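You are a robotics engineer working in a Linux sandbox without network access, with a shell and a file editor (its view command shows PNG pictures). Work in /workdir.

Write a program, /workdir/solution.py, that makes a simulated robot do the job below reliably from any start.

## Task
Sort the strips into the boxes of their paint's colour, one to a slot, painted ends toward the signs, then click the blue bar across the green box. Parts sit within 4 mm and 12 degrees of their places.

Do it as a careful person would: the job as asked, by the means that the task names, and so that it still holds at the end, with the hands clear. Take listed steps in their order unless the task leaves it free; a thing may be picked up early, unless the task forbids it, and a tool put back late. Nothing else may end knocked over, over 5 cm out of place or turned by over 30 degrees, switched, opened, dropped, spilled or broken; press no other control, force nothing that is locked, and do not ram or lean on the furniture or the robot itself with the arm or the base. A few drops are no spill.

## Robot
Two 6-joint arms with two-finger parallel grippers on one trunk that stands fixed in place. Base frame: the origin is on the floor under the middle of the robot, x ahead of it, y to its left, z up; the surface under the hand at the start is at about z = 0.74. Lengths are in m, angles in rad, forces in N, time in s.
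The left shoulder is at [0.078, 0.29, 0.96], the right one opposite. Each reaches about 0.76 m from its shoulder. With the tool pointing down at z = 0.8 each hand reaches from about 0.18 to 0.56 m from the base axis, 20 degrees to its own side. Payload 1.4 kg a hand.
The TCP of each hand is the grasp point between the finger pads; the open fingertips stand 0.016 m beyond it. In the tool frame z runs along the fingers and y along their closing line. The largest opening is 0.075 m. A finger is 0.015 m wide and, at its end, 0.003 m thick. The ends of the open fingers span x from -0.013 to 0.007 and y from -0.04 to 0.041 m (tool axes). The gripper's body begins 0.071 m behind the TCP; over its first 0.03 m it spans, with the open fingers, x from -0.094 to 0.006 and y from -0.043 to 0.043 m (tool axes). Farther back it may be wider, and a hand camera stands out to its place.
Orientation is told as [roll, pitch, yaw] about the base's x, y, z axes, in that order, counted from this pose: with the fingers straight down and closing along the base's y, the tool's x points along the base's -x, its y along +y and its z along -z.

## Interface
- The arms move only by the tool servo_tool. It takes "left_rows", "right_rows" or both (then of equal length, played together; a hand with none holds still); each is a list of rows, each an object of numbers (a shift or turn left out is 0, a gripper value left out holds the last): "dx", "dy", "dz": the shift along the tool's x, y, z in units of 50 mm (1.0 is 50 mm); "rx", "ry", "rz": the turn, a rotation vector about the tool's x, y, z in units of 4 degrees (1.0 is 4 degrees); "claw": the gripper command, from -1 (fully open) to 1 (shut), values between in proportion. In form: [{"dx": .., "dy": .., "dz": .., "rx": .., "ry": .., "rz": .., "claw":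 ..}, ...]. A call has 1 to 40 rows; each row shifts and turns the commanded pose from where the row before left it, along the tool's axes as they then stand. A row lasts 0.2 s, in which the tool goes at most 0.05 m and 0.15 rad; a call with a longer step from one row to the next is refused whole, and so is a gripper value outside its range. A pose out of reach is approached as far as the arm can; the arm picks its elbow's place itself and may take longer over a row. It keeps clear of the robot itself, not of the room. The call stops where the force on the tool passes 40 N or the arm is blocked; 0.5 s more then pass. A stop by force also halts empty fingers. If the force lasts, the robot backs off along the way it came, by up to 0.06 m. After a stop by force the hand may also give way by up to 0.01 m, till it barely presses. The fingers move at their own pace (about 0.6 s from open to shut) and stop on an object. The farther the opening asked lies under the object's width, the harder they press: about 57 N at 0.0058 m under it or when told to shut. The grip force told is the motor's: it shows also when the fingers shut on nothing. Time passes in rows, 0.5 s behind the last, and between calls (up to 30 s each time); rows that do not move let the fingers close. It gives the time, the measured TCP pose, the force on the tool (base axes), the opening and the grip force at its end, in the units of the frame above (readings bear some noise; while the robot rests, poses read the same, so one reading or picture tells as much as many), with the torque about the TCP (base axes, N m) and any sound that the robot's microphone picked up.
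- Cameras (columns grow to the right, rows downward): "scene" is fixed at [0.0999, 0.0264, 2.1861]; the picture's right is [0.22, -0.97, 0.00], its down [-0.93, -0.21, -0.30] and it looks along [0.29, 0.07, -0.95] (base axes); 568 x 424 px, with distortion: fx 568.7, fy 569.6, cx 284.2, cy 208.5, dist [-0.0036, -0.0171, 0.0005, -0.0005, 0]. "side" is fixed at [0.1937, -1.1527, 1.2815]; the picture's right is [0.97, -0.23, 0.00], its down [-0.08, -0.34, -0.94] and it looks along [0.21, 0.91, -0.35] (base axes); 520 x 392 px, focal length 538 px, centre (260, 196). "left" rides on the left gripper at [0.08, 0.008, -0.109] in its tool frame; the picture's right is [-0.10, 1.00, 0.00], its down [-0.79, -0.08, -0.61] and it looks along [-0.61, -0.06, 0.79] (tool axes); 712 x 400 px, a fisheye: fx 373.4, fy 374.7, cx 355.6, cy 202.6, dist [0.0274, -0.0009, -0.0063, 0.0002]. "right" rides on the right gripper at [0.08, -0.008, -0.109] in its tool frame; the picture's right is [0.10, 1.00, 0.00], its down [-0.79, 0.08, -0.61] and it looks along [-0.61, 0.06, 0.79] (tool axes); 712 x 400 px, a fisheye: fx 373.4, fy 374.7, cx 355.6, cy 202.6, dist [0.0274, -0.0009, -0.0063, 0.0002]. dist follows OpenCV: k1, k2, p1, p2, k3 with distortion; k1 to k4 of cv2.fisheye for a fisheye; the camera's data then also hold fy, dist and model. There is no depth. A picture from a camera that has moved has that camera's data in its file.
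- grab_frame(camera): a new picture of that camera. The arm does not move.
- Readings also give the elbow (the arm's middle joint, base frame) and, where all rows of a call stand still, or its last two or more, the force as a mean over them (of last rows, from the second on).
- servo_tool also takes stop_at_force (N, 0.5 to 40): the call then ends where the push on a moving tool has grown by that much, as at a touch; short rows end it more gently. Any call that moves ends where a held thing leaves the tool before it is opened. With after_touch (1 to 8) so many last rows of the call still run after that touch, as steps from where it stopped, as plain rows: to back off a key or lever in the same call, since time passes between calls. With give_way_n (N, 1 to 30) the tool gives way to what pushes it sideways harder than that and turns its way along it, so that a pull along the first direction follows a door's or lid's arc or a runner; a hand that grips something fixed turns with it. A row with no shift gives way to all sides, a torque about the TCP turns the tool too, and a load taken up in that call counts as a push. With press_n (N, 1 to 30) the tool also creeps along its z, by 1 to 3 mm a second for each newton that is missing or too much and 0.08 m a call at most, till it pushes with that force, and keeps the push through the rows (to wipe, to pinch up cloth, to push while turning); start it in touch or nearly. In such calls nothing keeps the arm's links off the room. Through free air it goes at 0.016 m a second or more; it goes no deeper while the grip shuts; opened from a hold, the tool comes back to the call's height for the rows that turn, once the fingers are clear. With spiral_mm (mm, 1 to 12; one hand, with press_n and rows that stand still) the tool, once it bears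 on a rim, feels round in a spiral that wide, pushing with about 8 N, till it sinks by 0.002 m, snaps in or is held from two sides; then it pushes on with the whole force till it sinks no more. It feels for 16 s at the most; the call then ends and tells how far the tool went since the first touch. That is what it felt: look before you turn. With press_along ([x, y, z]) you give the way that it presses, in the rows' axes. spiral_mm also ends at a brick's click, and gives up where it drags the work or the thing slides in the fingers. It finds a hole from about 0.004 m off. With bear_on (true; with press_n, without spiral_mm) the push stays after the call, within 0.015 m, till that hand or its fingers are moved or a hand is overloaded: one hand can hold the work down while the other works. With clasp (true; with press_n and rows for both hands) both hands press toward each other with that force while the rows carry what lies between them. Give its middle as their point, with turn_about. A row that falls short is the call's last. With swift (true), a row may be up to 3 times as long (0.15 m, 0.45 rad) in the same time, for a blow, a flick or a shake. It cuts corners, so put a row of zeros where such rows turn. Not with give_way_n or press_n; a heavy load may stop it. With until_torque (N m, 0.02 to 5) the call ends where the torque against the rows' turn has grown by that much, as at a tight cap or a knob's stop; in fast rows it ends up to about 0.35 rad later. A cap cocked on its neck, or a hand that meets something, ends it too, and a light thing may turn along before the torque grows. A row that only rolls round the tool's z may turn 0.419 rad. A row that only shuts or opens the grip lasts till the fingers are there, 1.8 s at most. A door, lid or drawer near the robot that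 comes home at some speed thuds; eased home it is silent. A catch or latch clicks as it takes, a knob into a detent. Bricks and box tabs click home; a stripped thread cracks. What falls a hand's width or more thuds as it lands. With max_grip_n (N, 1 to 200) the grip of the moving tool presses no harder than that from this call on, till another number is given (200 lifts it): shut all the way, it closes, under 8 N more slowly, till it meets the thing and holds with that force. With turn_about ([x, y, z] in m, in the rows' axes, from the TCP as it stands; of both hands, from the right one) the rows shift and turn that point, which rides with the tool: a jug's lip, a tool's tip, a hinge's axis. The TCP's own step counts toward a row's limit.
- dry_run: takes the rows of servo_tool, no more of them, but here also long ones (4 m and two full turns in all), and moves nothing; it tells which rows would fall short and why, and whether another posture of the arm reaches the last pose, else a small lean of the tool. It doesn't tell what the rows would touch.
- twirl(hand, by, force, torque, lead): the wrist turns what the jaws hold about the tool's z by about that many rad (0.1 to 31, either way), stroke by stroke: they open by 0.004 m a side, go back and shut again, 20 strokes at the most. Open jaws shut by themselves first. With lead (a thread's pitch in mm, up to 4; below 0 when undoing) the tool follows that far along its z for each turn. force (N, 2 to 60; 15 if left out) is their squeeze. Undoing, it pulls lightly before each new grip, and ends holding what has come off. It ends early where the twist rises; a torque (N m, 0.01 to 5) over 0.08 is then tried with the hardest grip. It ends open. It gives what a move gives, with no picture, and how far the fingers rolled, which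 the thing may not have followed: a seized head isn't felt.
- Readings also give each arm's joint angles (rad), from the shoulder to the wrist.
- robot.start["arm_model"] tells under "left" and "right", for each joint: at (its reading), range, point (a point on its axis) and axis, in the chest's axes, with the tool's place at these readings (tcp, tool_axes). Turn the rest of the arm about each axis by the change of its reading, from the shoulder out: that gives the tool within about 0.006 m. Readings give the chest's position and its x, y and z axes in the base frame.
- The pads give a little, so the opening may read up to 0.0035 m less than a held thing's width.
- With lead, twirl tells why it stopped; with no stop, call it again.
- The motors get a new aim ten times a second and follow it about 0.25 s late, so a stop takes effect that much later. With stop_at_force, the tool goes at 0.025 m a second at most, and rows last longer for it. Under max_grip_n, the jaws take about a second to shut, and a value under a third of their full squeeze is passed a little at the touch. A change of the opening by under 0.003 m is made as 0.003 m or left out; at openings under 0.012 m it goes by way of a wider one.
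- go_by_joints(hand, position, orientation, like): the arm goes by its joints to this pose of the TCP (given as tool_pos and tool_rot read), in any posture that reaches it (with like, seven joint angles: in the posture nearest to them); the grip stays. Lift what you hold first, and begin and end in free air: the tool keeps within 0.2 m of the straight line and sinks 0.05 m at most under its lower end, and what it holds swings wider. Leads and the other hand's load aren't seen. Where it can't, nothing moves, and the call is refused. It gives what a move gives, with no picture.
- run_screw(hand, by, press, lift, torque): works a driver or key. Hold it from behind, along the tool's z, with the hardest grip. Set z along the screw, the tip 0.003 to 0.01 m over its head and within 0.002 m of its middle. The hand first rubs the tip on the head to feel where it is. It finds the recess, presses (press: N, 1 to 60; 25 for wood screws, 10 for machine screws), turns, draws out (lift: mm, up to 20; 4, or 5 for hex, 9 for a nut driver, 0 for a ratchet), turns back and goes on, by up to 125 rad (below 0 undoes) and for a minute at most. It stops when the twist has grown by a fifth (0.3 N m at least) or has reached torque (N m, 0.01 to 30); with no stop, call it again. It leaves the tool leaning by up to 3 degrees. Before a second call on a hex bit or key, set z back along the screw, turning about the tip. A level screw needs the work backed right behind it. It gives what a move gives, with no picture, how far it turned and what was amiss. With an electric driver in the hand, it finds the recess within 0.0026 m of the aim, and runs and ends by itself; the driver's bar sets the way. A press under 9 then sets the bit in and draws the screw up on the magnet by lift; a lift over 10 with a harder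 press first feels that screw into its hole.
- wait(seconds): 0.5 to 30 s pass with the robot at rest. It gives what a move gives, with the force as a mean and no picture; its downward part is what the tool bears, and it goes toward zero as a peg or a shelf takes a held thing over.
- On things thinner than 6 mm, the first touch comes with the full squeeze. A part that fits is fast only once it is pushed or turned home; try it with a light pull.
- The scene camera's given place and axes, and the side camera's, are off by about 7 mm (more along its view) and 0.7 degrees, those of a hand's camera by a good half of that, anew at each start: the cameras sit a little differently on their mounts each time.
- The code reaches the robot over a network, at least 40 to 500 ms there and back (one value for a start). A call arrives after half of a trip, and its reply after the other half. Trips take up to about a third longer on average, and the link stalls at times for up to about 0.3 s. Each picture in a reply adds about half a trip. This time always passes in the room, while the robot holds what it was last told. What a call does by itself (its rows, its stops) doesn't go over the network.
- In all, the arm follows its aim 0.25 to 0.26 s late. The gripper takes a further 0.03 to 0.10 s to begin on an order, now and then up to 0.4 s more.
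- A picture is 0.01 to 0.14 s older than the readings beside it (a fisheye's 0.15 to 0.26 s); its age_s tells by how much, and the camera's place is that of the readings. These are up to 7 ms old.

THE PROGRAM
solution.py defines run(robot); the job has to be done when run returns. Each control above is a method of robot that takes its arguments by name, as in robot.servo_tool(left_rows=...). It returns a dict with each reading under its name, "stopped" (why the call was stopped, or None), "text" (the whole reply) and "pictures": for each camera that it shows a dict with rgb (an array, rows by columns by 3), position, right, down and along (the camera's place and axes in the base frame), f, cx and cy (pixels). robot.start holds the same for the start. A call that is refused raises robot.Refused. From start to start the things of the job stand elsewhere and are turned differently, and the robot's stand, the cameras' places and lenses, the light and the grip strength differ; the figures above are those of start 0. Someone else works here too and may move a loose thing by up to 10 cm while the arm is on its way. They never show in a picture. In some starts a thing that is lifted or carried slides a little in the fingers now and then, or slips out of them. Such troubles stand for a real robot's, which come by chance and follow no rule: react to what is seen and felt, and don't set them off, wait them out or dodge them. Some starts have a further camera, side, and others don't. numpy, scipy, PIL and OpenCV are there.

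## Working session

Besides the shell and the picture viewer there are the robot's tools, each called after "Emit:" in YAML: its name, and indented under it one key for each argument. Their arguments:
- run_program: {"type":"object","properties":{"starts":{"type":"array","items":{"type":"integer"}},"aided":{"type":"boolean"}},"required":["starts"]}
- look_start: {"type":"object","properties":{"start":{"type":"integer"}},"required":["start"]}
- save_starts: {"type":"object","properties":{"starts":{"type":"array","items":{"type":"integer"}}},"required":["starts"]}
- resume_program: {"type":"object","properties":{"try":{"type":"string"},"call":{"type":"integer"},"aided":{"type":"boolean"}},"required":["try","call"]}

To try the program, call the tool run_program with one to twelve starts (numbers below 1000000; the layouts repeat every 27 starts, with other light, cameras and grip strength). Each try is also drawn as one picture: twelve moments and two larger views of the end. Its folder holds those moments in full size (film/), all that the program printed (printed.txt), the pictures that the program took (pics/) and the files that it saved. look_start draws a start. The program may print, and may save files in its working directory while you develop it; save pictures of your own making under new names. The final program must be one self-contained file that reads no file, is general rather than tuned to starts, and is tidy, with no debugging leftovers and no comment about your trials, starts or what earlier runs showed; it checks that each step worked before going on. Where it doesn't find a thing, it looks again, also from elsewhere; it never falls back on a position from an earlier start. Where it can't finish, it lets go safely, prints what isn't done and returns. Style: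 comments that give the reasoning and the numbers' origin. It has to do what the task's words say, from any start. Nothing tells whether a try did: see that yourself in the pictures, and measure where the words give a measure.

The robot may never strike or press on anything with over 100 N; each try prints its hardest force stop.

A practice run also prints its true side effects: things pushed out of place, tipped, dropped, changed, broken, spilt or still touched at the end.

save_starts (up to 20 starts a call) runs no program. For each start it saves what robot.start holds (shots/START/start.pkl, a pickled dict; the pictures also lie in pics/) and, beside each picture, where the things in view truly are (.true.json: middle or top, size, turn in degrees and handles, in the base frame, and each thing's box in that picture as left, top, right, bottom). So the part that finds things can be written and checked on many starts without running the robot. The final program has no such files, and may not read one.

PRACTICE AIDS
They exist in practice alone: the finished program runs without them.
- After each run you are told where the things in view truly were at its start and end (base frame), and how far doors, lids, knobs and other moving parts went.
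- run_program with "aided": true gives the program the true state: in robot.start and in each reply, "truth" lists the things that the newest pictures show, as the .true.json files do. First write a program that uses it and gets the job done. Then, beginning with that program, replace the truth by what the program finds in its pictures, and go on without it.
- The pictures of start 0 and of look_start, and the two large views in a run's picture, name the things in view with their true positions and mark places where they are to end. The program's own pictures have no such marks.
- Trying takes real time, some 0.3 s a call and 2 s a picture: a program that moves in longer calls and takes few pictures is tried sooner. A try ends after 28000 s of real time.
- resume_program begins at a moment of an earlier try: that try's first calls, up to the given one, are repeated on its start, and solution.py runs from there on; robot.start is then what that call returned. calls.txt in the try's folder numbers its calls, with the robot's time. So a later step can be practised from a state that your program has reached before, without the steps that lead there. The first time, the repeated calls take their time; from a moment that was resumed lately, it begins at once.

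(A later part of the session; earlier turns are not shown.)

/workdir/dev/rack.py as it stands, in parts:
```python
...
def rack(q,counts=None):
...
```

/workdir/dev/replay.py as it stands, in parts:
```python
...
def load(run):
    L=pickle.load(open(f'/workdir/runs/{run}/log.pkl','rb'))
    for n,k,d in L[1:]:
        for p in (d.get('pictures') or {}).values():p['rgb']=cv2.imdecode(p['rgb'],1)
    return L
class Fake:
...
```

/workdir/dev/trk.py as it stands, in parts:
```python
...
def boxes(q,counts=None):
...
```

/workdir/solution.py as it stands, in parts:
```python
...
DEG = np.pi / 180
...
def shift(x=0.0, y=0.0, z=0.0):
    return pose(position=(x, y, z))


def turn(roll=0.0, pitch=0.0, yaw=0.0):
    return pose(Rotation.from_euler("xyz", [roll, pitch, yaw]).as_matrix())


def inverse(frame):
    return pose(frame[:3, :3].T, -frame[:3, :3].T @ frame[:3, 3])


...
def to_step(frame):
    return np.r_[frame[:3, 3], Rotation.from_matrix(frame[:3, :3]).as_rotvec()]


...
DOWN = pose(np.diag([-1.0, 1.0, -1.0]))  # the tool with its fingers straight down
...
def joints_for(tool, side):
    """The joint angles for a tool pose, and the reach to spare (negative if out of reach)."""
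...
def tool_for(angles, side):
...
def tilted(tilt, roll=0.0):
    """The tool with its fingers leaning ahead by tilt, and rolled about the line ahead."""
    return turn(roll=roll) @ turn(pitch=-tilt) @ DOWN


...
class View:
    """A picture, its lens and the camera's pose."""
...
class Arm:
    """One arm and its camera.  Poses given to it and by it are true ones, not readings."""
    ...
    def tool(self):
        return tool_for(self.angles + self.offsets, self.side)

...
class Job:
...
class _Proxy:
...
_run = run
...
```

```bash
cd /workdir && cat src/e_job.py dev/t_run.py dev/wrap.py dev/replay.py dev/show.py
```

```text
# ---------------------------------------------------------------------------------- the job

GRIP_BACK = 30 * MM  # a strip is held this far before its middle, so its near end is in view
GRIP_OPENING = 14 * MM  # the neighbours stand 21 mm away, a finger is up to 7 mm thick there
CARRY = 82 * MM  # height of a carried strip's middle: it clears the signs by 10 mm
LEAST_TILT = 20 * DEG  # from here on the camera sees both combs
GOOD_FIT = 0.55  # a right fit finds 0.8 of the edges or more, a wrong one under 0.45


def strip_grip(tilt):
    """The tool in a strip's frame: the fingertips' lowest corner is 1.5 mm above its lower edge."""
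    corner = np.array([6, 0, 16.5]) * MM
    return shift(-GRIP_BACK - 2 * MM, 0, -4.5 * MM) @ tilted(tilt) @ shift(*-corner)


def on_strip(held, *xs):
    """Points along a held strip, in the tool's frame."""
    return carry(held, [[x * MM, 0, 0] for x in xs])


class Job:
    def __init__(self, robot):
        self.robot = robot
        self.arms = [Arm(robot, "left"), Arm(robot, "right")]
        self.boxes = {}  # the boxes' pose as each arm last saw it
        self.rack = {}  # the pose of each arm's rack
        self.waiting = {}  # for each arm: y of the slot -> (colour, painted end points ahead)
        self.placed = {}  # y of the slot -> colour

    # ------------------------------------------------------------------------------ survey

    def park(self, arm):
        arm.move(shift(0.25, 0.46 * arm.side, 0.98) @ tilted(0), opening=WIDE_OPEN, rest=1)

    def viewpoint(self, arm, frame, back, aside, height, yaw=0.0):
        """A pose in reach that looks at a thing from about this place in its frame."""
        for nearer in np.arange(0, 0.3, 0.01):
            tool = frame @ shift(0, aside, height) @ turn(yaw=yaw) @ shift(-back - nearer)
            for tilt in (20, 25, 30, 35):
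                if arm.reaches(tool @ tilted(tilt * DEG), 20 * MM):
                    return tool @ tilted(tilt * DEG)
        raise Trouble("no viewpoint in reach")

    def calibrate_mount(self, arm, view):
        view.blind[:] = False
        fingers, share = fit(view, finger_shape(arm.opening), arm.tool, spread(4, 0.4))
        note('mount', arm.name, share, to_step(inverse(arm.tool) @ fingers) * 1000)
        if share < 0.7:
            return False
        arm.mount = inverse(fingers) @ view.camera
        view.camera = arm.tool @ arm.mount
        view.blind = finger_shadow(view, arm.tool, arm.opening)
        return True

    def survey(self):
        for arm in self.arms:
            self.park(arm)
        scene = View(self.robot.grab_frame(camera="scene")["pictures"]["scene"])
        boxes, score = spot(scene, BOX_PATCHES, 25, np.arange(-12, 13, 3) * DEG, (0.2, 0.9, -0.5, 0.5))
        boxes = boxes @ shift(z=BOX_FOOT * MM)
        note('boxes', boxes[:2, 3] * 1000, score)
        sightings = []
        for arm in self.arms:
            area = (0.2, 0.8, *sorted([boxes[1, 3] + 0.2 * arm.side, 0.8 * arm.side]))
            rack, score = spot(scene, RACK_PATCHES, 15, np.arange(-45, 45, 3) * DEG, area)
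            rack = rack @ shift(15 * MM)
            note('rack', rack[:2, 3] * 1000, heading(rack) / DEG, score)
            seen = boxes
            for back, aside, height, yaw in ((0.07, 0.02, 0.11, -0.5), (0.06, 0.15, 0.09, 0.0)):
                arm.move(self.viewpoint(arm, boxes, back, aside * arm.side, height, yaw * arm.side))
                view = arm.look()
                if seen is boxes and not self.calibrate_mount(arm, view):
                    raise Trouble("the fingers are not seen clearly")
                seen, share = search(view, boxes_shape(), seen)
                note('boxes seen', share)
                sightings.append((arm, arm.angles, inverse(arm.tool) @ seen, True))
            paint = 0
            for aside in (-0.022, 0.022):
                arm.move(self.viewpoint(arm, rack, 0.05, aside, 0.10))
                view = arm.look()
                rack, share = search(view, rack_shape(RACK_SLOTS), rack)
                note('rack seen', share)
                sightings.append((arm, arm.angles, inverse(arm.tool) @ rack, False))
                paint = paint + self.paint_seen(view, rack)
            self.waiting[arm] = {y: (list(BOXES)[np.argmax(votes) // 2], np.argmax(votes) % 2 == 0)
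                                 for y, votes in zip(RACK_SLOTS, paint)}
            note(paint.reshape(8, 6).round().tolist())
            self.park(arm)
        self.calibrate_joints(sightings, boxes)

    def paint_seen(self, view, rack):
        """For each slot, colour and end (far, near): how many points of that paint show."""
        colours = view.colours()
        points = np.array([[[(end * x, y, RACK_SEAT + 6) for x in range(48, 82, 3)]
                            for end in (1, -1)] for y in RACK_SLOTS]).reshape(16, -1, 3) * MM
        pixels, shown = view.pixels(rack, points), view.shows(rack, points)
        return np.stack([(sample(colours[colour], pixels) * shown).sum(1).reshape(8, 2)
                         for colour in BOXES], 1)

    def calibrate_joints(self, sightings, boxes):
        """Find the joint offsets with which the boxes keep one place and all things lie level."""
        def misses(values):
            fixed = boxes @ shift(*values[12:14]) @ turn(yaw=values[14])
            parts = [values[:12] / 0.04, values[12:] / 0.02]
            for arm, angles, relative, is_boxes in sightings:
                offsets = values[:12].reshape(2, 6)[self.arms.index(arm)]
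                seen = tool_for(angles + offsets, arm.side) @ relative
                if is_boxes:
                    parts.append(to_step(inverse(fixed) @ seen) / spread(1.5, 0.25))
                else:
                    parts.append([(seen[2, 3] - TABLE) / MM, *seen[:2, 2] / (0.25 * DEG)])
            return np.concatenate(parts)

        result = least_squares(misses, np.zeros(15), loss="soft_l1")
        note('joints', result.x * 1000, np.sqrt(np.mean(result.fun ** 2)))
        for arm, offsets in zip(self.arms, result.x[:12].reshape(2, 6)):
            arm.offsets = offsets
        for arm, angles, relative, is_boxes in sightings:
            seen = tool_for(angles + arm.offsets, arm.side) @ relative
            (self.boxes if is_boxes else self.rack)[arm] = seen

    # ------------------------------------------------------------------------------ strips

    def see_rack(self, arm):
        view = arm.look()
        rack, share = fit(view, rack_shape(self.waiting[arm]), self.rack[arm], spread(4, 0.8))
        note('rack', share, to_step(inverse(self.rack[arm]) @ rack) * 1000)
        if share < GOOD_FIT:
            raise Trouble("the rack is not where it was")
        self.rack[arm] = rack
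        return view

    def see_boxes(self, arm):
        view = arm.look()
        boxes, share = fit(view, boxes_shape(self.placed), self.boxes[arm], spread(4, 0.8))
        note('boxes', share, to_step(inverse(self.boxes[arm]) @ boxes) * 1000)
        if share < GOOD_FIT:
            raise Trouble("the boxes are not seen")
        self.boxes[arm] = boxes
        return view

    def tilt_for(self, arm, slot):
        for tilt in np.arange(LEAST_TILT, 56 * DEG, 2 * DEG):
            if arm.reaches(self.boxes[arm] @ shift(0, slot * MM, (RIM + 12) * MM) @ strip_grip(tilt)):
                return tilt
        return np.inf

    def see_held(self, arm, view):
        guess = arm.tool @ arm.held
        doubt = np.r_[np.array([3, 1, 0.2]) * MM, np.array([0.2, 0.1, 0.7]) * DEG]
        strip, share = fit(view, strip_shape(), guess, doubt)
        note('held', share, to_step(inverse(guess) @ strip) * 1000)
        arm.held = inverse(arm.tool) @ strip

    def pick(self, arm, slot, tilt):
        def above(height):
            return self.rack[arm] @ shift(0, slot * MM, (RACK_SEAT + height) * MM) @ strip_grip(tilt)

        points = on_strip(inverse(strip_grip(tilt)), -COMB, COMB)
        arm.move(above(56), above(22), opening=GRIP_OPENING)
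        self.see_rack(arm)
        arm.move(above(0), speed=0.05)
        ok = arm.settle(above(0), points, np.array([2, 1, 1]) * MM)
        note('at strip', ok, arm.miss(above(0), points) * 1000)
        arm.grip(0)
        view = self.see_rack(arm)
        arm.held = inverse(arm.tool) @ self.rack[arm] @ shift(0, slot * MM, RACK_SEAT * MM)
        note('grip', arm.opening * 1000, to_step(strip_grip(tilt) @ arm.held) * 1000)
        self.see_held(arm, view)
        del self.waiting[arm][slot]
        arm.move(shift(z=15 * MM) @ arm.tool, speed=0.05, rest=1)
        arm.move(shift(z=41 * MM) @ arm.tool, rest=1)

    def place(self, arm, slot, colour):
        def at(x, height, dip=0.0):
            return (self.boxes[arm] @ shift(x * MM, slot * MM, height * MM) @ turn(pitch=dip)
                    @ inverse(arm.held))

        def check(name, goal):
            note(name, arm.miss(goal, on_strip(arm.held, -COMB, COMB)).ravel() * 1000, arm.reply[arm.name + '_force'])

        fine = np.array([1.2, 0.8, 1.2]) * MM
        dip = 3.5 * DEG
        arm.move(at(-25, CARRY / MM - BOX_FOOT), at(-10, RIM + 20))
        self.see_held(arm, self.see_boxes(arm))
        ends = on_strip(arm.held, -COMB, COMB)
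        arm.move(at(-3, RIM + 14, dip), speed=0.06)
        arm.move(at(-3, RIM + 6, dip), speed=0.04)
        check('dipped', at(-3, RIM + 6, dip))
        self.see_held(arm, self.see_boxes(arm))
        arm.settle(at(1, RIM + 5, dip), ends, fine)
        check('ahead', at(1, RIM + 5, dip))
        arm.move(at(0.5, RIM - 1), speed=0.03)
        check('level', at(0.5, RIM - 1))
        self.see_held(arm, self.see_boxes(arm))
        arm.settle(at(0, RIM - 2), ends, fine)
        check('over', at(0, RIM - 2))
        arm.move(at(0, BOX_SEAT), speed=0.03, free=False)
        check('seat', at(0, BOX_SEAT))
        self.see_held(arm, self.see_boxes(arm))
        check('seat', at(0, BOX_SEAT))
        arm.grip(GRIP_OPENING - 2 * MM)
        arm.held = None
        self.placed[slot] = colour
        arm.move(shift(z=20 * MM) @ arm.tool, speed=0.06, rest=1)
        self.see_boxes(arm)
        arm.move(shift(-0.02, 0, 40 * MM) @ arm.tool, rest=1)


def run(robot):
    job = Job(robot)
    job.survey()
    for arm, todo in zip(job.arms, (((0, 'yellow', 0), (1, 'green', 3), (3, 'yellow', 1)), ((0, 'green', 4), (4, 'red', 3)))):
        for i, colour, j in todo:
            slot = BOX_SLOTS[colour][j]; tilt = job.tilt_for(arm, slot)
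            note('=====', arm.name, colour, j, tilt / DEG)
            job.pick(arm, RACK_SLOTS[i], tilt)
            job.place(arm, slot, colour)
        job.park(arm)


# ---- development wrapper
import pickle as _pk, traceback as _tb
np.set_printoptions(precision=4, suppress=True, linewidth=200)
_LOG = []
_TXT = []
def note(*a):
    _TXT.append('[%d %.0f] ' % (_Proxy.npic, _Proxy.time) + ' '.join(str(np.round(x, 2)) if isinstance(x, (np.ndarray, float, np.floating)) else str(x) for x in a))
class _Proxy:
    npic = 0; time = 0
    def __init__(s, r):
        s._r = r; s.start = r.start; s.Refused = r.Refused; _LOG.append(('start', {}, r.start))
    def __getattr__(s, n):
        f = getattr(s._r, n)
        def g(**k):
            r = f(**k); d = dict(r)
            if d.get('pictures'):
                _Proxy.npic += 1
                d['pictures'] = {c: dict(p, rgb=cv2.imencode('.png', p['rgb'])[1]) for c, p in d['pictures'].items()}
            _Proxy.time = r.get('time', _Proxy.time)
            if r.get('stopped') or 'out of reach' in r.get('text', ''): note('STOP', r.get('stopped'), r['text'][:300])
            _LOG.append((n, k, d)); return r
        return g
_run = run
def run(robot):
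    try:
        _run(_Proxy(robot))
    except BaseException:
        note(_tb.format_exc()); print(_tb.format_exc()[-600:])
    finally:
        open('notes.txt', 'w').write('\n'.join(_TXT) + '\n'); _pk.dump(_LOG, open('log.pkl', 'wb'))
"""replay.py RUN: feeds a logged try to solution.py's _run"""
import pickle,sys,cv2,numpy as np
sys.path.insert(0,'/workdir')
def load(run):
    L=pickle.load(open(f'/workdir/runs/{run}/log.pkl','rb'))
    for n,k,d in L[1:]:
        for p in (d.get('pictures') or {}).values():p['rgb']=cv2.imdecode(p['rgb'],1)
    return L
class Fake:
    class Refused(Exception):pass
    def __init__(s,L):s.L=L;s.i=0;s.start=L[0][2]
    def __getattr__(s,n):
        def f(**k):
            s.i+=1
            assert s.L[s.i][0]==n,(s.i,n,s.L[s.i][0]);return s.L[s.i][2]
        return f
import sys;sys.path+=['/workdir','/workdir/dev']
from replay import *;from tools import sheet
run=sys.argv[1];L=load(run);P=[d for n,k,d in L[1:] if d.get('pictures')]
idx=[int(x) for x in sys.argv[2].split(',')];cols=int(sys.argv[3]) if len(sys.argv)>3 else 3;s=float(sys.argv[4]) if len(sys.argv)>4 else 1
box=[int(x) for x in sys.argv[5].split(',')] if len(sys.argv)>5 else None
ims=[]
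for i in idx:
    im=(255*(list(P[i-1]['pictures'].values())[0]['rgb'][...,::-1]/255.)**.75).astype(np.uint8)
    if box:im=im[box[1]:box[3],box[0]:box[2]]
    im=cv2.resize(im,None,fx=s,fy=s,interpolation=cv2.INTER_CUBIC if s>=1 else cv2.INTER_AREA);cv2.putText(im,str(i),(4,20),0,.7,(255,0,255),2);ims.append(im)
sheet(ims,'/workdir/v/a.png',cols,1)
```

```bash
cd /workdir && ls runs; cat runs/007_start2/notes.txt | cut -c1-170
```

```text
003_start0
004_start0
005_start1
005_start11
005_start17
005_start2
005_start6
006_start0
006_start1
007_start0
007_start2
007_start5
[1 4] boxes [506.  49.] 0.84
[1 4] rack [415.27 376.64] 18.0 0.62
[2 7] mount left 0.87 [-5.75  0.16  3.21  7.    3.21  8.02]
[2 7] boxes seen 0.9
[3 11] boxes seen 0.89
[4 15] rack seen 0.96
[5 18] rack seen 0.98
[5 18] [[23.0, 0.0, 0.0, 0.0, 0.0, 0.0], [0.0, 0.0, 12.0, 0.0, 0.0, 0.0], [0.0, 0.0, 0.0, 24.0, 0.0, 0.0], [24.0, 0.0, 0.0, 0.0, 0.0, 0.0], [0.0, 0.0, 24.0, 0.0, 0.0, 0.0
[5 21] rack [ 484.82 -302.65] 9.0 0.61
[6 25] mount right 0.86 [ 2.26 -0.66 -3.08  7.39  6.76 -2.18]
[6 25] boxes seen 0.91
[7 29] boxes seen 0.88
[8 33] rack seen 0.99
[9 36] rack seen 0.99
[9 36] [[0.0, 0.0, 14.0, 0.0, 0.0, 0.0], [0.0, 0.0, 0.0, 0.0, 0.0, 24.0], [0.0, 0.0, 24.0, 0.0, 0.0, 0.0], [0.0, 0.0, 24.0, 0.0, 0.0, 0.0], [0.0, 0.0, 0.0, 0.0, 24.0, 0.0
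[9 39] joints [ -5.7    5.55 -11.31   3.85  55.71 -54.75  18.96  10.27 -23.45 -26.01  -0.05  66.99   9.95  -0.34  17.34] 0.63
[9 39] ===== left yellow 0 20.0
[10 42] rack 0.95 [ 0.89  1.69 -0.5   4.29 -3.52  2.54]
[10 44] at strip True [[-0.4  -0.28 -0.18]
 [-0.39 -0.33 -0.49]]
[11 46] rack 0.94 [-0.72  1.19  0.57  5.68 -1.    5.02]
[11 46] grip 1.0 [-0.72  0.52  1.19  3.04  0.02  5.39]
[11 46] held 0.96 [ 1.08 -0.25 -0.    0.04 -0.02 -3.5 ]
[12 51] boxes 0.84 [ 0.34  2.19 -1.17  1.97  1.31 -2.01]
[12 51] held 0.7 [  0.02  -0.33   0.01   0.01   0.04 -10.07]
[12 54] dipped [-2.23 -0.02 -1.25 -2.27 -0.09 -1.87] [-1.6, -0.6, 0.9]
[13 54] boxes 0.84 [-0.38 -0.52 -0.18 -1.71  4.25  3.2 ]
[13 54] held 0.64 [-0.01 -0.25  0.    0.02  0.01 -4.75]
[13 56] ahead [-0.2  -0.38 -0.63 -0.21 -0.69 -0.98] [-2.9, -0.6, 0.5]
[13 57] level [-3.5  -0.96  2.33 -3.51 -1.03  0.71] [1.3, -0.4, 5.9]
[14 57] boxes 0.84 [-0.63 -1.4  -0.61  2.39 -3.65 -5.04]
[14 57] held 0.76 [ 3.3  -0.11  0.02  0.01  0.1  -1.85]
[14 60] over [ 0.54  0.07 -0.28  0.54 -0.24 -0.04] [-3.7, -0.5, 6.7]
[14 61] seat [3.58 0.43 0.26 3.56 0.49 2.05] [-2.1, -0.1, 5.3]
[15 61] boxes 0.84 [-0.43  0.6  -0.87 -0.33  3.89  1.37]
[15 61] held 0.66 [ 0.08  0.34  0.01 -0.05  0.08  5.27]
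[15 61] seat [ 4.28 -0.04  1.    4.25  0.45  3.22] [-2.1, -0.1, 5.3]
[16 63] boxes 0.86 [ 0.64 -0.84  2.75 -0.05 -4.21 -0.88]
[16 65] ===== left green 3 20.0
[17 68] rack 0.97 [-0.01 -1.71 -1.09 -6.48  4.96 -3.62]
[17 70] at strip True [[0.62 0.39 0.44]
 [0.6  0.45 0.78]]
[18 71] rack 0.93 [ 0.43  1.04  1.19  1.15 -5.08  3.52]
[18 71] grip 1.0 [-0.75  0.43  0.43  4.47 -0.98  1.55]
[18 71] held 0.96 [ 0.74 -0.43 -0.    0.06 -0.03 -3.05]
[19 77] boxes 0.86 [-1.62 -0.9  -0.73 -9.82  4.72  1.75]
[19 77] held 0.71 [-0.02 -0.13  0.01 -0.    0.06 -3.2 ]
[19 80] dipped [-2.69  0.6  -1.78 -2.77  0.35 -3.03] [1.3, -0.1, -0.2]
[20 80] boxes 0.86 [-1.07  0.02  0.49  0.19 -0.5  -0.99]
[20 80] held 0.72 [ 0.    0.04  0.02 -0.02  0.09 -0.75]
[20 82] ahead [ 0.59 -0.59  0.34  0.61 -0.37  0.63] [-4.4, 2.7, -1.4]
[20 83] level [-1.27  1.66 -1.75 -1.27  1.64 -2.06] [1.6, -0.4, -1.9]
[21 83] boxes 0.85 [ 0.33 -2.12  1.21  0.91 -3.64 -3.26]
[21 83] held 0.87 [-0.01  0.22  0.   -0.02  0.03  4.62]
[21 87] over [-0.65 -0.25 -0.41 -0.65 -0.53 -0.57] [-0.9, 1.7, -0.5]
[21 89] seat [-0.35  2.36  0.15 -0.35  2.7  -0.47] [-0.1, 0.1, 0.9]
[22 89] boxes 0.85 [ 0.35  2.6  -1.67  0.76  5.05  5.91]
[22 89] held 0.92 [ 1.21 -0.05  0.01 -0.04  0.06  0.43]
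[22 89] seat [ 0.5   0.05  1.56  0.5  -0.22  1.5 ] [-0.1, 0.1, 0.9]
[23 91] boxes 0.87 [-0.42 -0.39  1.44 -0.11 -1.99 -0.94]
[23 93] ===== left yellow 1 20.0
[24 96] rack 0.97 [ 0.36 -2.81 -1.07 -4.15  3.13 -5.01]
[24 98] at strip True [[ 0.11  0.32  0.02]
 [ 0.13  0.28 -0.17]]
[25 100] rack 0.91 [-0.34  0.48  0.21 -0.69  0.33  1.69]
[25 100] grip 1.0 [-0.63  0.35  0.15 -1.06 -1.35  1.49]
[25 100] held 1.0 [ 0.4  -0.73 -0.01  0.08 -0.05 -7.16]
[26 104] boxes 0.88 [ 2.9   2.13 -1.96  6.37 -2.03 -0.74]
[26 104] held 0.76 [ 0.03  0.08  0.01 -0.    0.05 -6.05]
[26 107] dipped [-1.98 -0.6  -1.14 -2.03 -0.73 -1.99] [-1.5, -0.7, 1.0]
[27 107] boxes 0.87 [-1.47 -1.13 -0.25  0.36  0.96 -2.95]
[27 107] held 0.66 [-0.05  0.    0.01 -0.    0.03 -1.23]
[27 110] ahead [ 0.22 -0.43  0.54  0.22 -0.71  0.56] [1.6, 0.0, 0.2]
[27 111] level [-3.6   0.27  1.81 -3.6  -0.3   0.81] [1.7, -0.8, 5.5]
[28 111] boxes 0.88 [ 0.1  -0.83  0.22 -0.13 -1.53 -0.9 ]
[28 111] held 0.69 [-6.03  0.34 -0.01 -0.03 -0.09  7.43]
[28 119] over [-2.96  0.8   0.12 -2.96  1.06 -0.83] [2.4, -1.3, -2.5]
[28 121] seat [-3.96  0.32  0.86 -3.97 -0.09 -0.35] [-3.5, 0.3, 4.6]
[29 121] boxes 0.88 [ 0.33  0.3  -0.26 -1.66  0.71 -0.01]
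[29 121] held 0.71 [ 4.44 -0.26  0.02  0.03  0.12  3.3 ]
[29 121] seat [ 0.14 -0.42  1.35  0.14 -0.47  0.21] [-3.5, 0.3, 4.6]
[30 123] boxes 0.88 [-0.66 -0.04  1.1   1.88  0.41 -0.97]
[30 128] ===== right green 4 20.0
[31 131] rack 0.98 [ 0.27 -0.19 -1.11  0.2  -1.51 -0.9 ]
[31 132] at strip True [[-0.65  0.33 -0.37]
 [-0.69  0.56 -0.6 ]]
[32 134] rack 0.96 [ 0.83  1.54  0.43  0.84 -2.05  5.3 ]
[32 134] grip 1.0 [ 0.93  0.22  1.3  -1.86 -1.9   3.27]
[32 134] held 0.92 [ 0.12 -0.03  0.   -0.    0.01 -2.07]
[33 139] boxes 0.85 [-1.8  -0.56 -0.21  1.11  2.07  1.98]
[33 139] held 0.75 [ -0.01  -0.65  -0.     0.05   0.02 -11.02]
[33 142] dipped [-0.91 -0.45 -1.59 -0.94 -0.38 -2.18] [-2.9, -1.9, 0.2]
[34 142] boxes 0.84 [-0.33 -0.49 -0.53  1.23  2.8  -1.93]
[34 142] held 0.86 [ 0.04 -0.19 -0.01  0.   -0.04 -3.01]
[34 145] ahead [0.66 0.35 0.47 0.64 0.36 0.1 ] [-5.2, -3.6, -0.5]
[34 147] level [-2.06 -0.87 -2.15 -2.07 -0.66 -2.98] [2.1, 1.4, -1.3]
[35 147] boxes 0.84 [-0.28  2.21  1.94  0.5  -5.22  2.33]
[35 147] held 0.85 [ 0.17  0.07 -0.01  0.01 -0.04  0.79]
[35 149] over [0.23 0.27 0.29 0.22 0.56 0.46] [-0.6, -0.3, -0.7]
[35 151] seat [-0.69 -0.66  0.18 -0.69 -0.74 -0.04] [-1.0, -0.9, 0.3]
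[36 151] boxes 0.85 [-0.39 -0.15 -1.54 -2.63  1.2   1.7 ]
[36 151] held 0.92 [ 0.39  0.27 -0.   -0.02 -0.02  3.39]
[36 151] seat [ 0.03 -0.39  1.62  0.03 -0.27  1.55] [-1.0, -0.9, 0.3]
[37 153] boxes 0.85 [-0.18 -0.3   1.89  0.9   0.17  0.21]
[37 155] ===== right red 3 20.0
[38 158] rack 0.98 [-0.32 -0.54 -0.04  1.88  0.7   2.92]
[38 160] at strip True [[-0.83 -0.81  0.54]
 [-0.81 -0.96 -0.11]]
[39 161] rack 0.94 [ 0.08 -0.29  0.46 -1.04 -0.39 -1.33]
[39 161] grip 1.0 [ 0.95  0.17  0.57  1.69 -6.23  0.04]
[39 161] held 0.92 [ 0.44 -0.23 -0.02 -0.03 -0.09 -5.04]
[40 166] boxes 0.85 [ 3.93 -2.64 -2.94 -3.2   2.18 -6.85]
[40 166] held 0.73 [-0.01 -0.32 -0.01  0.01 -0.03 -4.51]
[40 169] dipped [-0.5   1.18 -0.1  -0.51  1.08 -0.23] [0.1, -0.3, 1.3]
[41 169] boxes 0.84 [-1.97  1.18 -0.4   1.14  1.74  4.94]
[41 169] held 0.84 [-0.01  0.09 -0.01 -0.   -0.05  1.56]
[41 170] ahead [ 0.49 -0.09  0.64  0.47  0.22  0.5 ] [-3.9, -1.3, -0.1]
[41 171] level [-4.24 -0.5   0.95 -4.27 -0.34 -0.8 ] [2.5, 0.1, 4.5]
[42 171] boxes 0.85 [ 0.34  0.71  0.14 -2.31 -3.09 -0.05]
[42 171] held 0.95 [ 4.83 -0.25  0.02  0.03  0.19 -7.31]
[42 174] over [ 0.72 -0.13 -0.86  0.72 -0.19 -0.17] [2.1, -0.2, 4.7]
[42 175] seat [ 0.72 -0.48  8.33  0.72 -0.29  8.9 ] [-4.2, -2.0, 23.0]
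[43 175] boxes 0.85 [-1.99  0.43 -3.06  2.24  8.38  2.46]
[43 175] held 0.93 [ 3.06  0.02  0.02 -0.    0.15 -6.98]
[43 175] seat [ 5.11 -0.23 11.41  5.13 -1.09 12.9 ] [-4.2, -2.0, 23.0]
[44 177] boxes 0.81 [ 0.55  0.46  4.13  1.07 -6.18  0.96]
```

View /workdir/start0/pics/000_scene.png

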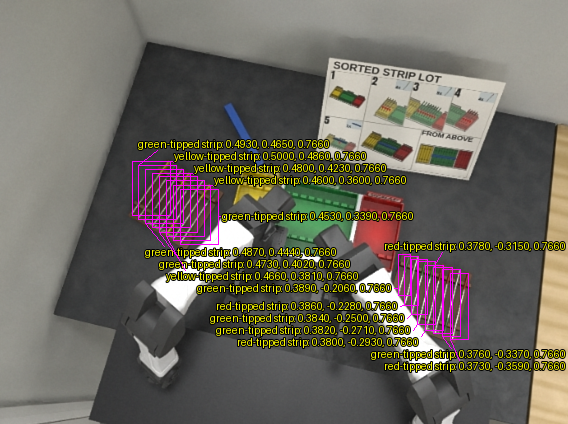

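View /workdir/start0/pics/000_side.png

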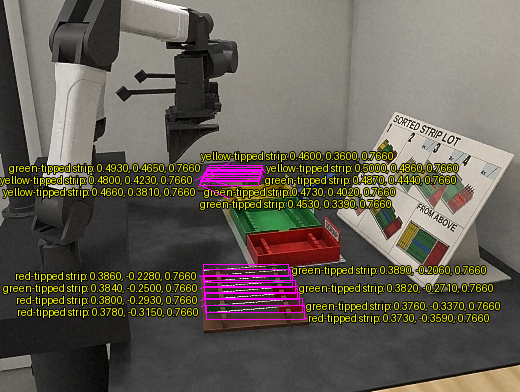

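```bash
cd /workdir && python dev/show.py 007_start2 38,39,40,41,42,43 2 1
```

```text
(no output)
```

View /workdir/v/a.png

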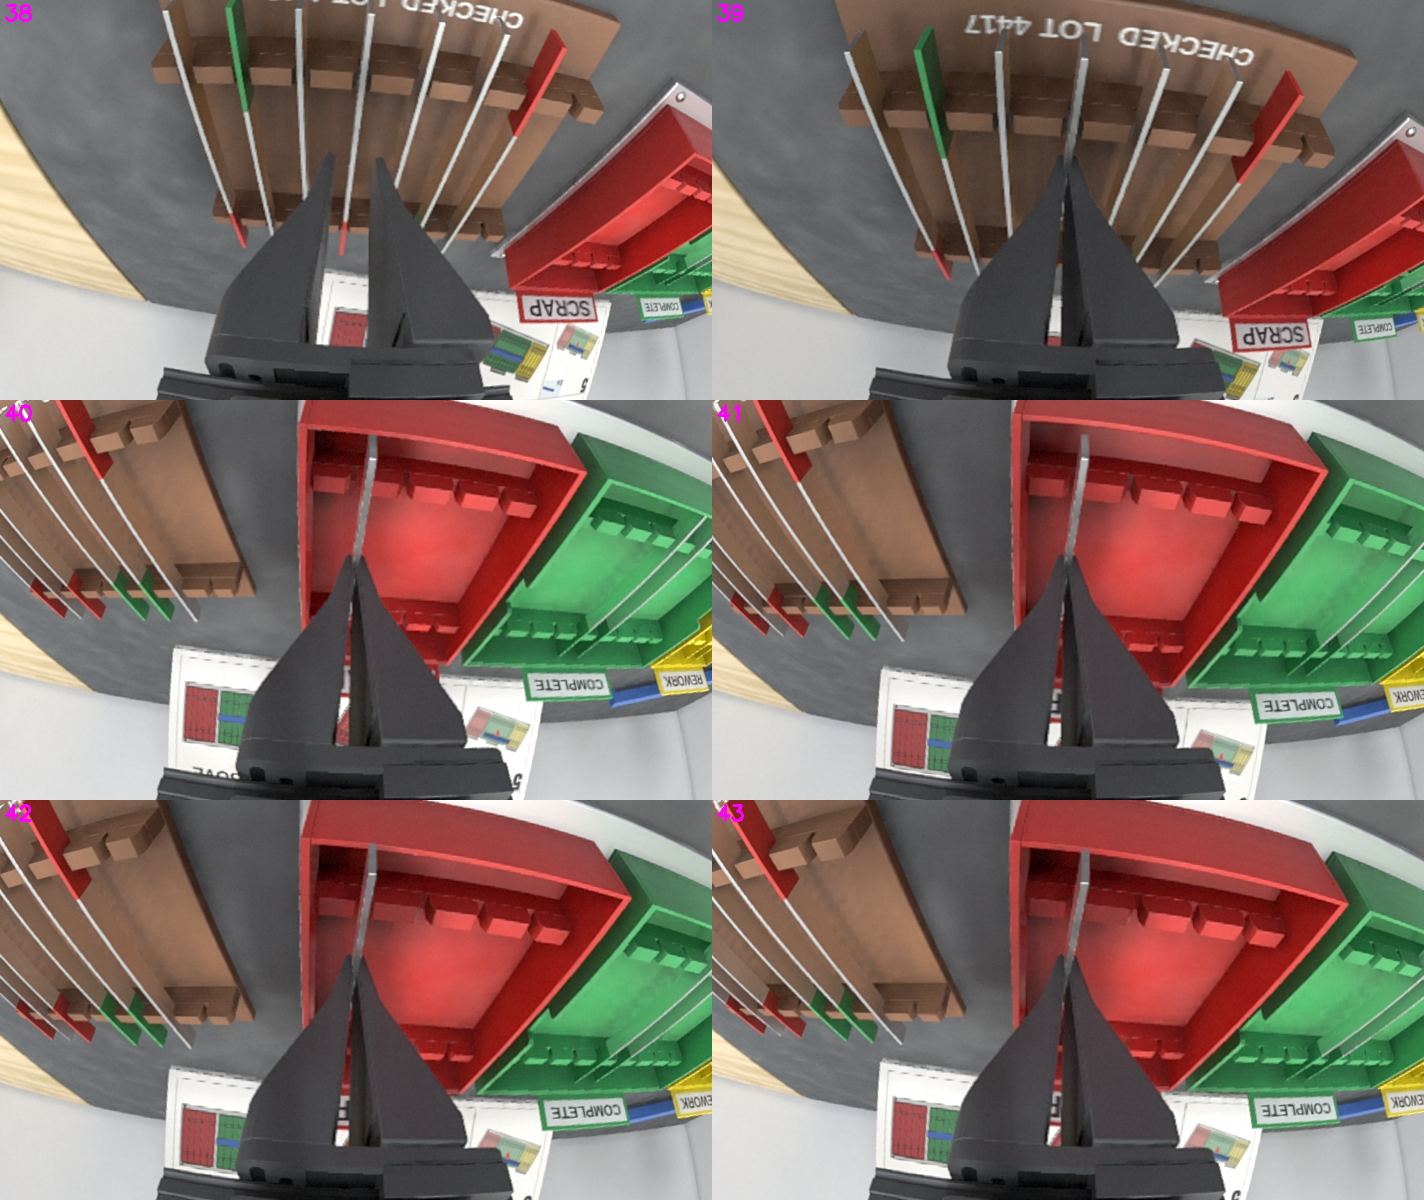

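```bash
cd /workdir && cat > dev/t2.py <<'E'
import sys;sys.path+=['/workdir','/workdir/dev']
from replay import *
from solution import *
L=load(sys.argv[1])
st=L[0][2]
def rd(r,n): return shift(*r[n+'_tool_pos'])@turn(*r[n+'_tool_rot'])@DOWN
mount={n:inverse(rd(st,n))@View(st['pictures'][n]).camera for n in('left','right')}
last=st;k=0
for i,(n,kw,d) in enumerate(L[1:]):
    if n=='grab_frame':
        k+=1
        c=kw['camera']
        if k==2: print(d.keys(), d['pictures'][c].keys(), d['text'])
        if c in mount:
            t=View(d['pictures'][c]).camera@inverse(mount[c])
            nxt=L[i+2][2]
            print(k,c,(to_step(inverse(rd(last,c))@t)*1000).round(1),d['pictures'][c].get('age_s'), d.get('time'), last['time'])
    else: last=d
E
python dev/t2.py 007_start2 | head -40
```

```text
dict_keys(['stopped', 'text', 'taken', 'truth', 'pictures']) dict_keys(['position', 'right', 'down', 'along', 'f', 'cx', 'cy', 'fy', 'dist', 'model', 'age_s', 'rgb']) taken
2 left [ 0.3 -0.3  0.2  1.3 -0.6  1.1] 0.199 None 7.1
3 left [ 0.6 -0.5  0.5 -1.8  0.3  0.6] 0.184 None 11.4
4 left [ 0.5 -0.7  0.3 -1.8 -0.2  1.5] 0.19 None 15.3
5 left [ 0.5 -0.7  0.7 -1.   1.1  0.5] 0.202 None 17.7
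6 right [-0.3 -0.   0.1 -0.2  0.9  2.1] 0.178 None 24.6
7 right [-0.  -0.  -0.3 -0.2 -0.1  0.6] 0.187 None 28.7
8 right [-0.   0.1 -0.  -1.   0.2 -0.3] 0.195 None 33.2
9 right [-0.3  0.3  0.  -0.9  0.   0.8] 0.177 None 35.6
10 left [ 0.1 -0.7  0.4 -1.6  0.9  0.8] 0.193 None 41.7
11 left [ 0.3 -0.3  0.2 -2.3  1.   0.4] 0.195 None 45.6
12 left [ 0.3 -0.2  0.4 -0.2  0.2  1.5] 0.176 None 50.7
13 left [ 0.4 -0.4  0.3  0.5 -0.8  1.5] 0.204 None 53.5
14 left [ 0.2 -0.6  0.3 -0.5  0.3  0.7] 0.2 None 57.4
15 left [ 0.2 -0.5  0.2 -0.4  0.3  0.4] 0.18 None 60.9
16 left [ 0.7 -0.3  0.3 -0.9  0.8  0.3] 0.205 None 63.4
17 left [ 0.6 -0.9  0.6 -0.2  0.8  1. ] 0.18 None 67.5
18 left [ 0.4 -0.7  0.2 -1.4  1.3  1.7] 0.186 None 71.3
19 left [ 0.3 -0.2  0.2 -0.5  0.5  0.8] 0.188 None 77.3
20 left [ 0.2 -0.6  0.3 -1.1  0.5  0.7] 0.202 None 80.3
21 left [ 0.3 -0.4  0.4 -0.4  0.5  0.4] 0.204 None 83.2
22 left [ 0.5 -0.4  0.4 -0.1 -0.8  0.4] 0.18 None 88.7
23 left [ 0.2 -0.2  0.2 -1.2  1.5  1.1] 0.202 None 91.3
24 left [ 0.5 -0.4  0.1  0.6 -0.1  1.6] 0.193 None 95.9
25 left [ 0.5 -0.5  0.1 -0.1 -0.2  1.1] 0.203 None 99.5
26 left [ 0.5 -0.2  0.3  0.4  0.6  0.1] 0.197 None 104.4
27 left [ 0.2 -0.3  0.  -0.4 -0.1  1.2] 0.201 None 107.4
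28 left [ 0.2  0.1  0.2 -1.3  0.2 -0.2] 0.18 None 111.1
29 left [ 0.4 -0.1  0.3 -1.5  0.3 -0.1] 0.192 None 120.8
30 left [ 0.6 -0.6 -0.  -0.8  0.7  0.4] 0.19 None 123.4
31 right [ 0.   0.2  0.2 -1.8  0.9 -0.2] 0.173 None 130.7
32 right [-0.3 -0.1 -0.1 -1.2  1.5  1.3] 0.201 None 133.6
33 right [ 0.2  0.1 -0.2 -0.8  0.5  0.5] 0.194 None 138.9
34 right [-0.4 -0.2 -0.2 -0.4 -0.7 -0.2] 0.175 None 141.9
35 right [-0.2 -0.  -0.2 -0.4 -0.4 -0.5] 0.172 None 146.9
36 right [ 0.1  0.1 -0.2 -0.9  1.1  0.7] 0.181 None 150.6
37 right [ 0.1  0.2 -0.3 -0.6  0.3  0.1] 0.19 None 153.2
38 right [ 0.2 -0.1  0.1 -0.7  0.5  1.3] 0.191 None 158.0
39 right [-0.   0.  -0.1 -1.7  0.8  0.4] 0.195 None 160.9
40 right [ 0.1  0.1 -0.  -0.6  0.2 -0.5] 0.203 None 165.8
```

```bash
cd /workdir && cat > dev/t3.py <<'E'
import sys;sys.path+=['/workdir','/workdir/dev']
from replay import *
import solution as S
from solution import *
L=load(sys.argv[1])
f=Fake(L)
o=Job.see_boxes
def sb(s,arm):
    v=o(s,arm)
    rel=inverse(s.boxes[arm])@arm.tool
    print(S._Proxy.npic,arm.name,'rel',(rel[:3,3]*1000).round(1),(to_step(rel@inverse(tilted(20*DEG)))[3:]*1000).round(1),'world',(arm.tool[:3,3]*1000).round(1),(to_step(arm.tool@inverse(tilted(20*DEG)))[3:]*1000).round(1),'d',((arm.tool[:3,3]-rel[:3,3])*1000).round(1),'q',(arm.angles*1000).round(0), arm.reply[arm.name+'_force'])
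    return v
Job.see_boxes=sb
S._run(S._Proxy(f))
E
python dev/t3.py 007_start2; python dev/show.py 007_start2 19,20,21,22 2 2 200,0,520,240
```

```text
12 left rel [-44.6 193.5  67.6] [-7.8  3.4 -3.5] world [469.4 243.5 812. ] [-7.7  0.1 11.1] d [514.   50.  744.4] q [-134.  542. 1588.  667.  -11.  199.] [-0.2, -0.3, 1.2]
13 left rel [-36.  196.4  53.8] [-3.3 62.4  4.6] world [477.2 246.  797.9] [-5.4 63.3 22.4] d [513.2  49.6 744.1] q [-123.  639. 1480.  741.  -18.  201.] [-1.6, -0.6, 0.9]
14 left rel [-35.4 196.4  48.1] [-9.7 18.  17.4] world [478.  244.7 791.9] [-9.  15.3 30.1] d [513.4  48.3 743.8] q [-128.  621. 1548.  644.  -11.  212.] [1.3, -0.4, 5.9]
15 left rel [-31.7 195.8  34.2] [  1.5 -20.1  13.9] world [481.1 244.6 777.3] [  2.1 -18.9  28. ] d [512.9  48.9 743. ] q [-133.  642. 1588.  550.    6.  210.] [-2.1, -0.1, 5.3]
16 left rel [-30.7 195.8  49. ] [  1.8 -19.9  14.8] world [482.8 243.9 794.7] [  2.3 -22.9  28. ] d [513.5  48.1 745.6] q [-135.  606. 1567.  603.    7.  211.] [1.2, 0.6, -1.1]
19 left rel [-40.2  11.5  68.3] [ 2.7 -7.   0.5] world [474.3  59.1 813.2] [-6.6 -5.3 15.5] d [514.6  47.6 744.9] q [-538.  781. 1168.  887.  124.  587.] [-3.2, 2.3, -0.6]
20 left rel [-35.6  11.5  53. ] [-0.1 73.7  3.7] world [477.9  59.1 798.4] [-9.9 74.9 17.3] d [513.5  47.6 745.4] q [-518.  877. 1047.  979.   77.  581.] [1.3, -0.1, -0.2]
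21 left rel [-32.9  14.6  43.7] [0.2 7.3 8.6] world [480.8  60.2 790.2] [-8.1  4.8 19.3] d [513.7  45.5 746.4] q [-527.  844. 1151.  849.  115.  582.] [1.6, -0.4, -1.9]
22 left rel [-32.7  10.9  35.2] [-2.3  1.3 -2. ] world [481.5  58.7 780.1] [-9.8  3.9 14.7] d [514.2  47.8 745. ] q [-528.  864. 1156.  820.  114.  579.] [-0.1, 0.1, 0.9]
23 left rel [-30.6  10.9  53.9] [-6.4 -5.1  1.3] world [483.1  58.5 800.2] [-14.1  -4.5  17. ] d [513.7  47.6 746.3] q [-527.  828. 1139.  865.  115.  580.] [0.2, -0.8, -1.4]
26 left rel [-45.5 171.6  69.4] [-5.8  4.8 13.7] world [468.6 220.9 813.6] [-7.1  3.4 28.6] d [514.   49.3 744.1] q [-191.  552. 1564.  689.   14.  270.] [-2.0, 1.0, -0.2]
27 left rel [-35.  174.4  54.7] [ 1.4 69.1 13.4] world [478.2 222.7 798.7] [ 0.  68.7 25.4] d [513.1  48.3 744. ] q [-180.  658. 1443.  768.    3.  257.] [-1.5, -0.7, 1.0]
28 left rel [-34.9 174.8  48.4] [ 3.4 11.8  8.8] world [478.4 222.4 792.5] [ 2.3  9.9 19.9] d [513.3  47.5 744.1] q [-186.  630. 1529.  653.   16.  254.] [1.7, -0.8, 5.5]
29 left rel [-29.9 173.6  35. ] [ 5.1 11.5  1.8] world [483.8 221.5 778.6] [ 2.4 10.3 12.9] d [513.7  47.9 743.6] q [-185.  677. 1512.  623.   14.  246.] [-3.5, 0.3, 4.6]
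30 left rel [-12.6 169.8  56.2] [-10.3 -59.8   1.1] world [500.7 217.8 801.2] [-10.8 -60.7  11.3] d [513.3  48.1 745.1] q [-186.  637. 1492.  610.   15.  246.] [0.8, -0.1, -1.0]
33 right rel [-42.3  -9.9  66. ] [ 3.2  3.8 -2.1] world [472.3  37.5 812.3] [ 6.8  3.2 17.4] d [514.6  47.5 746.3] q [ 684. 1047.  676. 1181. -211. -724.] [-2.7, -2.3, 0.4]
34 right rel [-35.9 -10.8  53.5] [-1.1 65.4 12.2] world [478.5  36.4 799.4] [ 3.2 67.6 30. ] d [514.4  47.2 745.8] q [ 662. 1173.  477. 1302. -166. -700.] [-2.9, -1.9, 0.2]
35 right rel [-34.1 -13.7  41.7] [ 0.1 14.6 12.3] world [479.8  35.6 789.3] [ 5.4 11.6 32.3] d [513.9  49.3 747.6] q [ 670. 1106.  653. 1147. -199. -697.] [2.1, 1.4, -1.3]
36 right rel [-33.6 -11.3  34.4] [0.4 2.7 9.7] world [480.   37.9 780.6] [ 3.2  0.9 31.3] d [513.6  49.3 746.1] q [ 676. 1117.  669. 1115. -209. -702.] [-1.0, -0.9, 0.3]
37 right rel [-33.  -10.9  51.2] [ 1.2 -2.6  9.1] world [480.4  38.  799.2] [ 4.8 -4.2 30.9] d [513.4  48.9 748. ] q [ 676. 1091.  646. 1159. -211. -702.] [1.6, 1.3, -1.7]
40 right rel [ -46.1 -193.5   69.9] [ 3.8  9.4 13.4] world [ 474. -147.  815.] [ 4.2 10.  28.4] d [520.2  46.6 745.1] q [ 344.  637. 1417.  804. -106. -385.] [-3.0, -0.5, 0.9]
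41 right rel [ -35.  -195.7   56.2] [-1.6 66.9  3.7] world [ 484.2 -148.1  800.7] [-0.7 69.1 23.7] d [519.3  47.7 744.5] q [ 328.  739. 1294.  882.  -88. -378.] [0.1, -0.3, 1.3]
42 right rel [ -37.  -197.1   46.8] [-4.  25.2  9.4] world [ 482.4 -148.6  791.8] [-5.  24.3 29.3] d [519.4  48.5 745. ] q [ 335.  716. 1380.  777. -106. -375.] [2.5, 0.1, 4.5]
43 right rel [ -36.3 -196.6   45.3] [-7.9 -7.2 14.5] world [ 482.  -148.   787.1] [-6.3  0.3 36.9] d [518.3  48.7 741.8] q [ 341.  708. 1420.  723. -114. -369.] [-4.2, -2.0, 23.0]
44 right rel [ -37.2 -196.1   51.3] [-6.1 -0.2 16.6] world [ 481.6 -147.1  796.8] [-3.5  1.1 39.9] d [518.8  49.  745.5] q [ 341.  689. 1410.  752. -111. -368.] [0.5, -0.2, -2.1]
```

View /workdir/v/a.png

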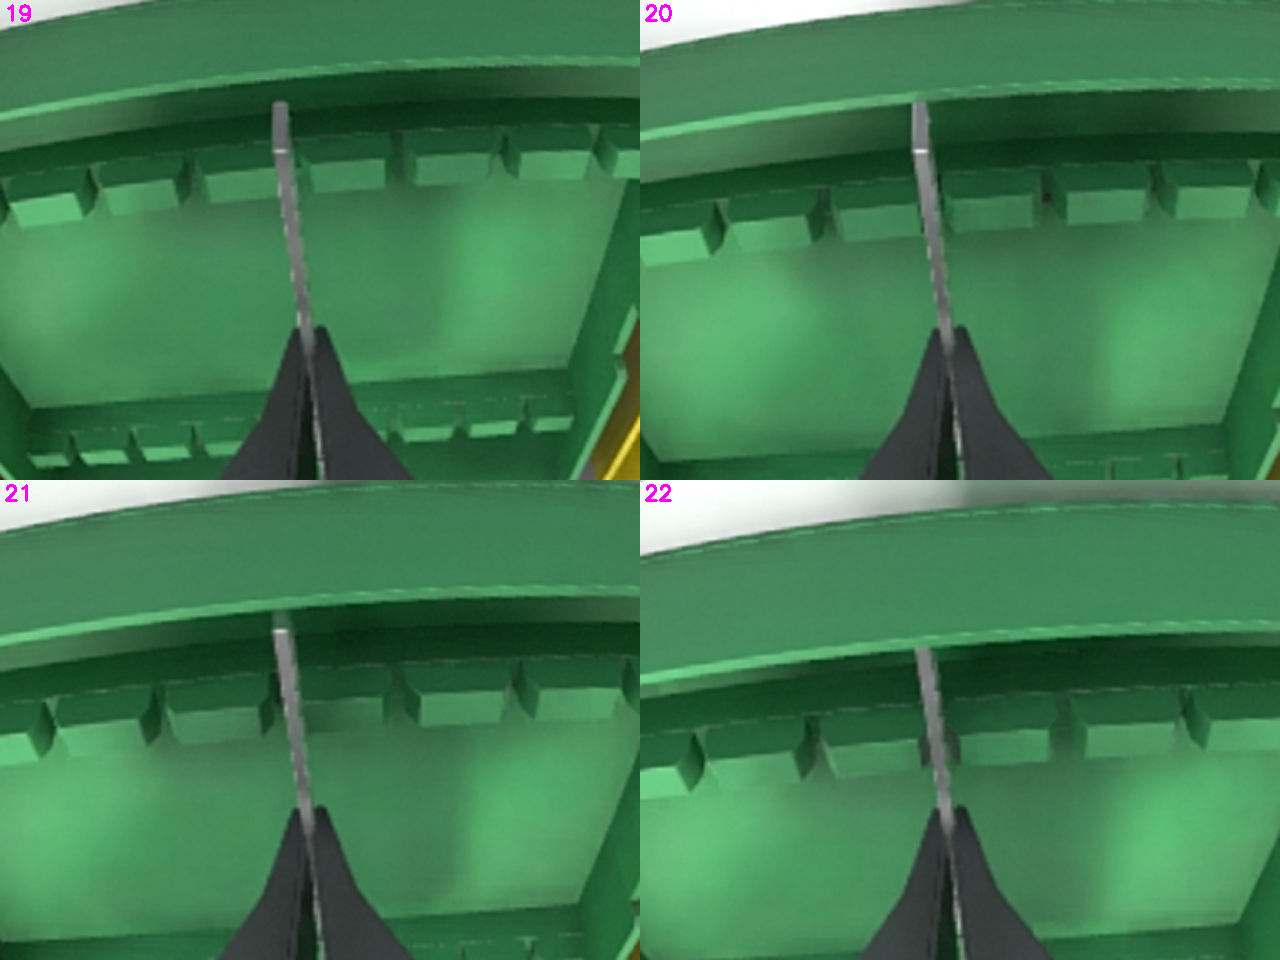

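```bash
cd /workdir && cat > dev/t4.py <<'E'
import sys;sys.path+=['/workdir','/workdir/dev']
from replay import *
import solution as S
from solution import *
import pickle
out={}
ob,orr,ord_=Job.see_boxes,Job.see_rack,Arm.read
for run in sys.argv[1:]:
    L=load(run);f=Fake(L);S._Proxy.npic=0
    ev=[]
    def sb(s,arm):
        v=ob(s,arm);ev.append(('see',arm.side,'box',inverse(arm.tool)@s.boxes[arm],arm.offsets.copy(),arm.reply[arm.name+'_force'],S._Proxy.npic,arm.held is not None));return v
    def sr(s,arm):
        v=orr(s,arm);ev.append(('see',arm.side,'rack',inverse(arm.tool)@s.rack[arm],arm.offsets.copy(),arm.reply[arm.name+'_force'],S._Proxy.npic,arm.opening<.005));return v
    def rd(a,r):
        ord_(a,r);ev.append(('q',a.side,a.angles.copy(),np.array(r[a.name+'_joint angles'])))
    Job.see_boxes=sb;Job.see_rack=sr;Arm.read=rd
    S._run(S._Proxy(f));out[run]=ev
pickle.dump(out,open('dev/ev.pkl','wb'))
E
python dev/t4.py 007_start0 007_start2 007_start5
cat > dev/t5.py <<'E'
import sys;sys.path+=['/workdir','/workdir/dev']
from solution import *
import pickle
np.set_printoptions(precision=1,suppress=True,linewidth=200)
out=pickle.load(open('dev/ev.pkl','rb'))
# pairs of consecutive pictures: (true change - read change) in joint space
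for run,ev in out.items():
    q={};prev={};st={1:np.zeros(6),-1:np.zeros(6)}
    for e in ev:
        if e[0]=='q':
            s=e[1]
            if s in q: st[s]=np.clip(st[s]+(e[2]-q[s]),-.003,.003)
            q[s]=e[2]
        else:
            _,s,what,rel,off,F,k,held=e
            cur=(what,rel,q[s].copy(),st[s].copy(),k,F)
            if s in prev and prev[s][0]==what:
                p=prev[s];T=tool_for(p[2]+off,s)@p[1]@inverse(rel)
                d=joints_for(T,s)[0]-off-q[s]
                print(run[-1],k,what,'%2d'%s,'dtrue-dread',(d*1000),'dstate',((st[s]-p[3])/.006),'Fz',F[2],p[5][2])
            prev[s]=cur
E
python dev/t5.py
```

```text
Traceback (most recent call last):
  File "/workdir/dev/t4.py", line 18, in <module>
    S._run(S._Proxy(f));out[run]=ev
    ~~~~~~^^^^^^^^^^^^^
  File "/workdir/solution.py", line 813, in run
    job.place(arm, slot, colour)
    ~~~~~~~~~^^^^^^^^^^^^^^^^^^^
  File "/workdir/solution.py", line 791, in place
    arm.settle(at(0, RIM - 2), ends, fine)
    ~~~~~~~~~~^^^^^^^^^^^^^^^^^^^^^^^^^^^^
  File "/workdir/solution.py", line 592, in settle
    self.move(goal, speed=speed, rest=1)
    ~~~~~~~~~^^^^^^^^^^^^^^^^^^^^^^^^^^^
  File "/workdir/solution.py", line 574, in move
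    done = self.play(aims + aims[-1:] * (rest - 1), opening, **options)
  File "/workdir/solution.py", line 555, in play
    reply = self.robot.servo_tool(**{self.name + "_rows": rows[first:first + 40]},
  File "/workdir/solution.py", line 831, in g
    r = f(**k); d = dict(r)
  File "/workdir/dev/replay.py", line 15, in f
    assert s.L[s.i][0]==n,(s.i,n,s.L[s.i][0]);return s.L[s.i][2]
           ^^^^^^^^^^^^^^
AssertionError: (64, 'servo_tool', 'grab_frame')
Traceback (most recent call last):
  File "/workdir/dev/t5.py", line 5, in <module>
    out=pickle.load(open('dev/ev.pkl','rb'))
                    ~~~~^^^^^^^^^^^^^^^^^^^
FileNotFoundError: [Errno 2] No such file or directory: 'dev/ev.pkl'
```

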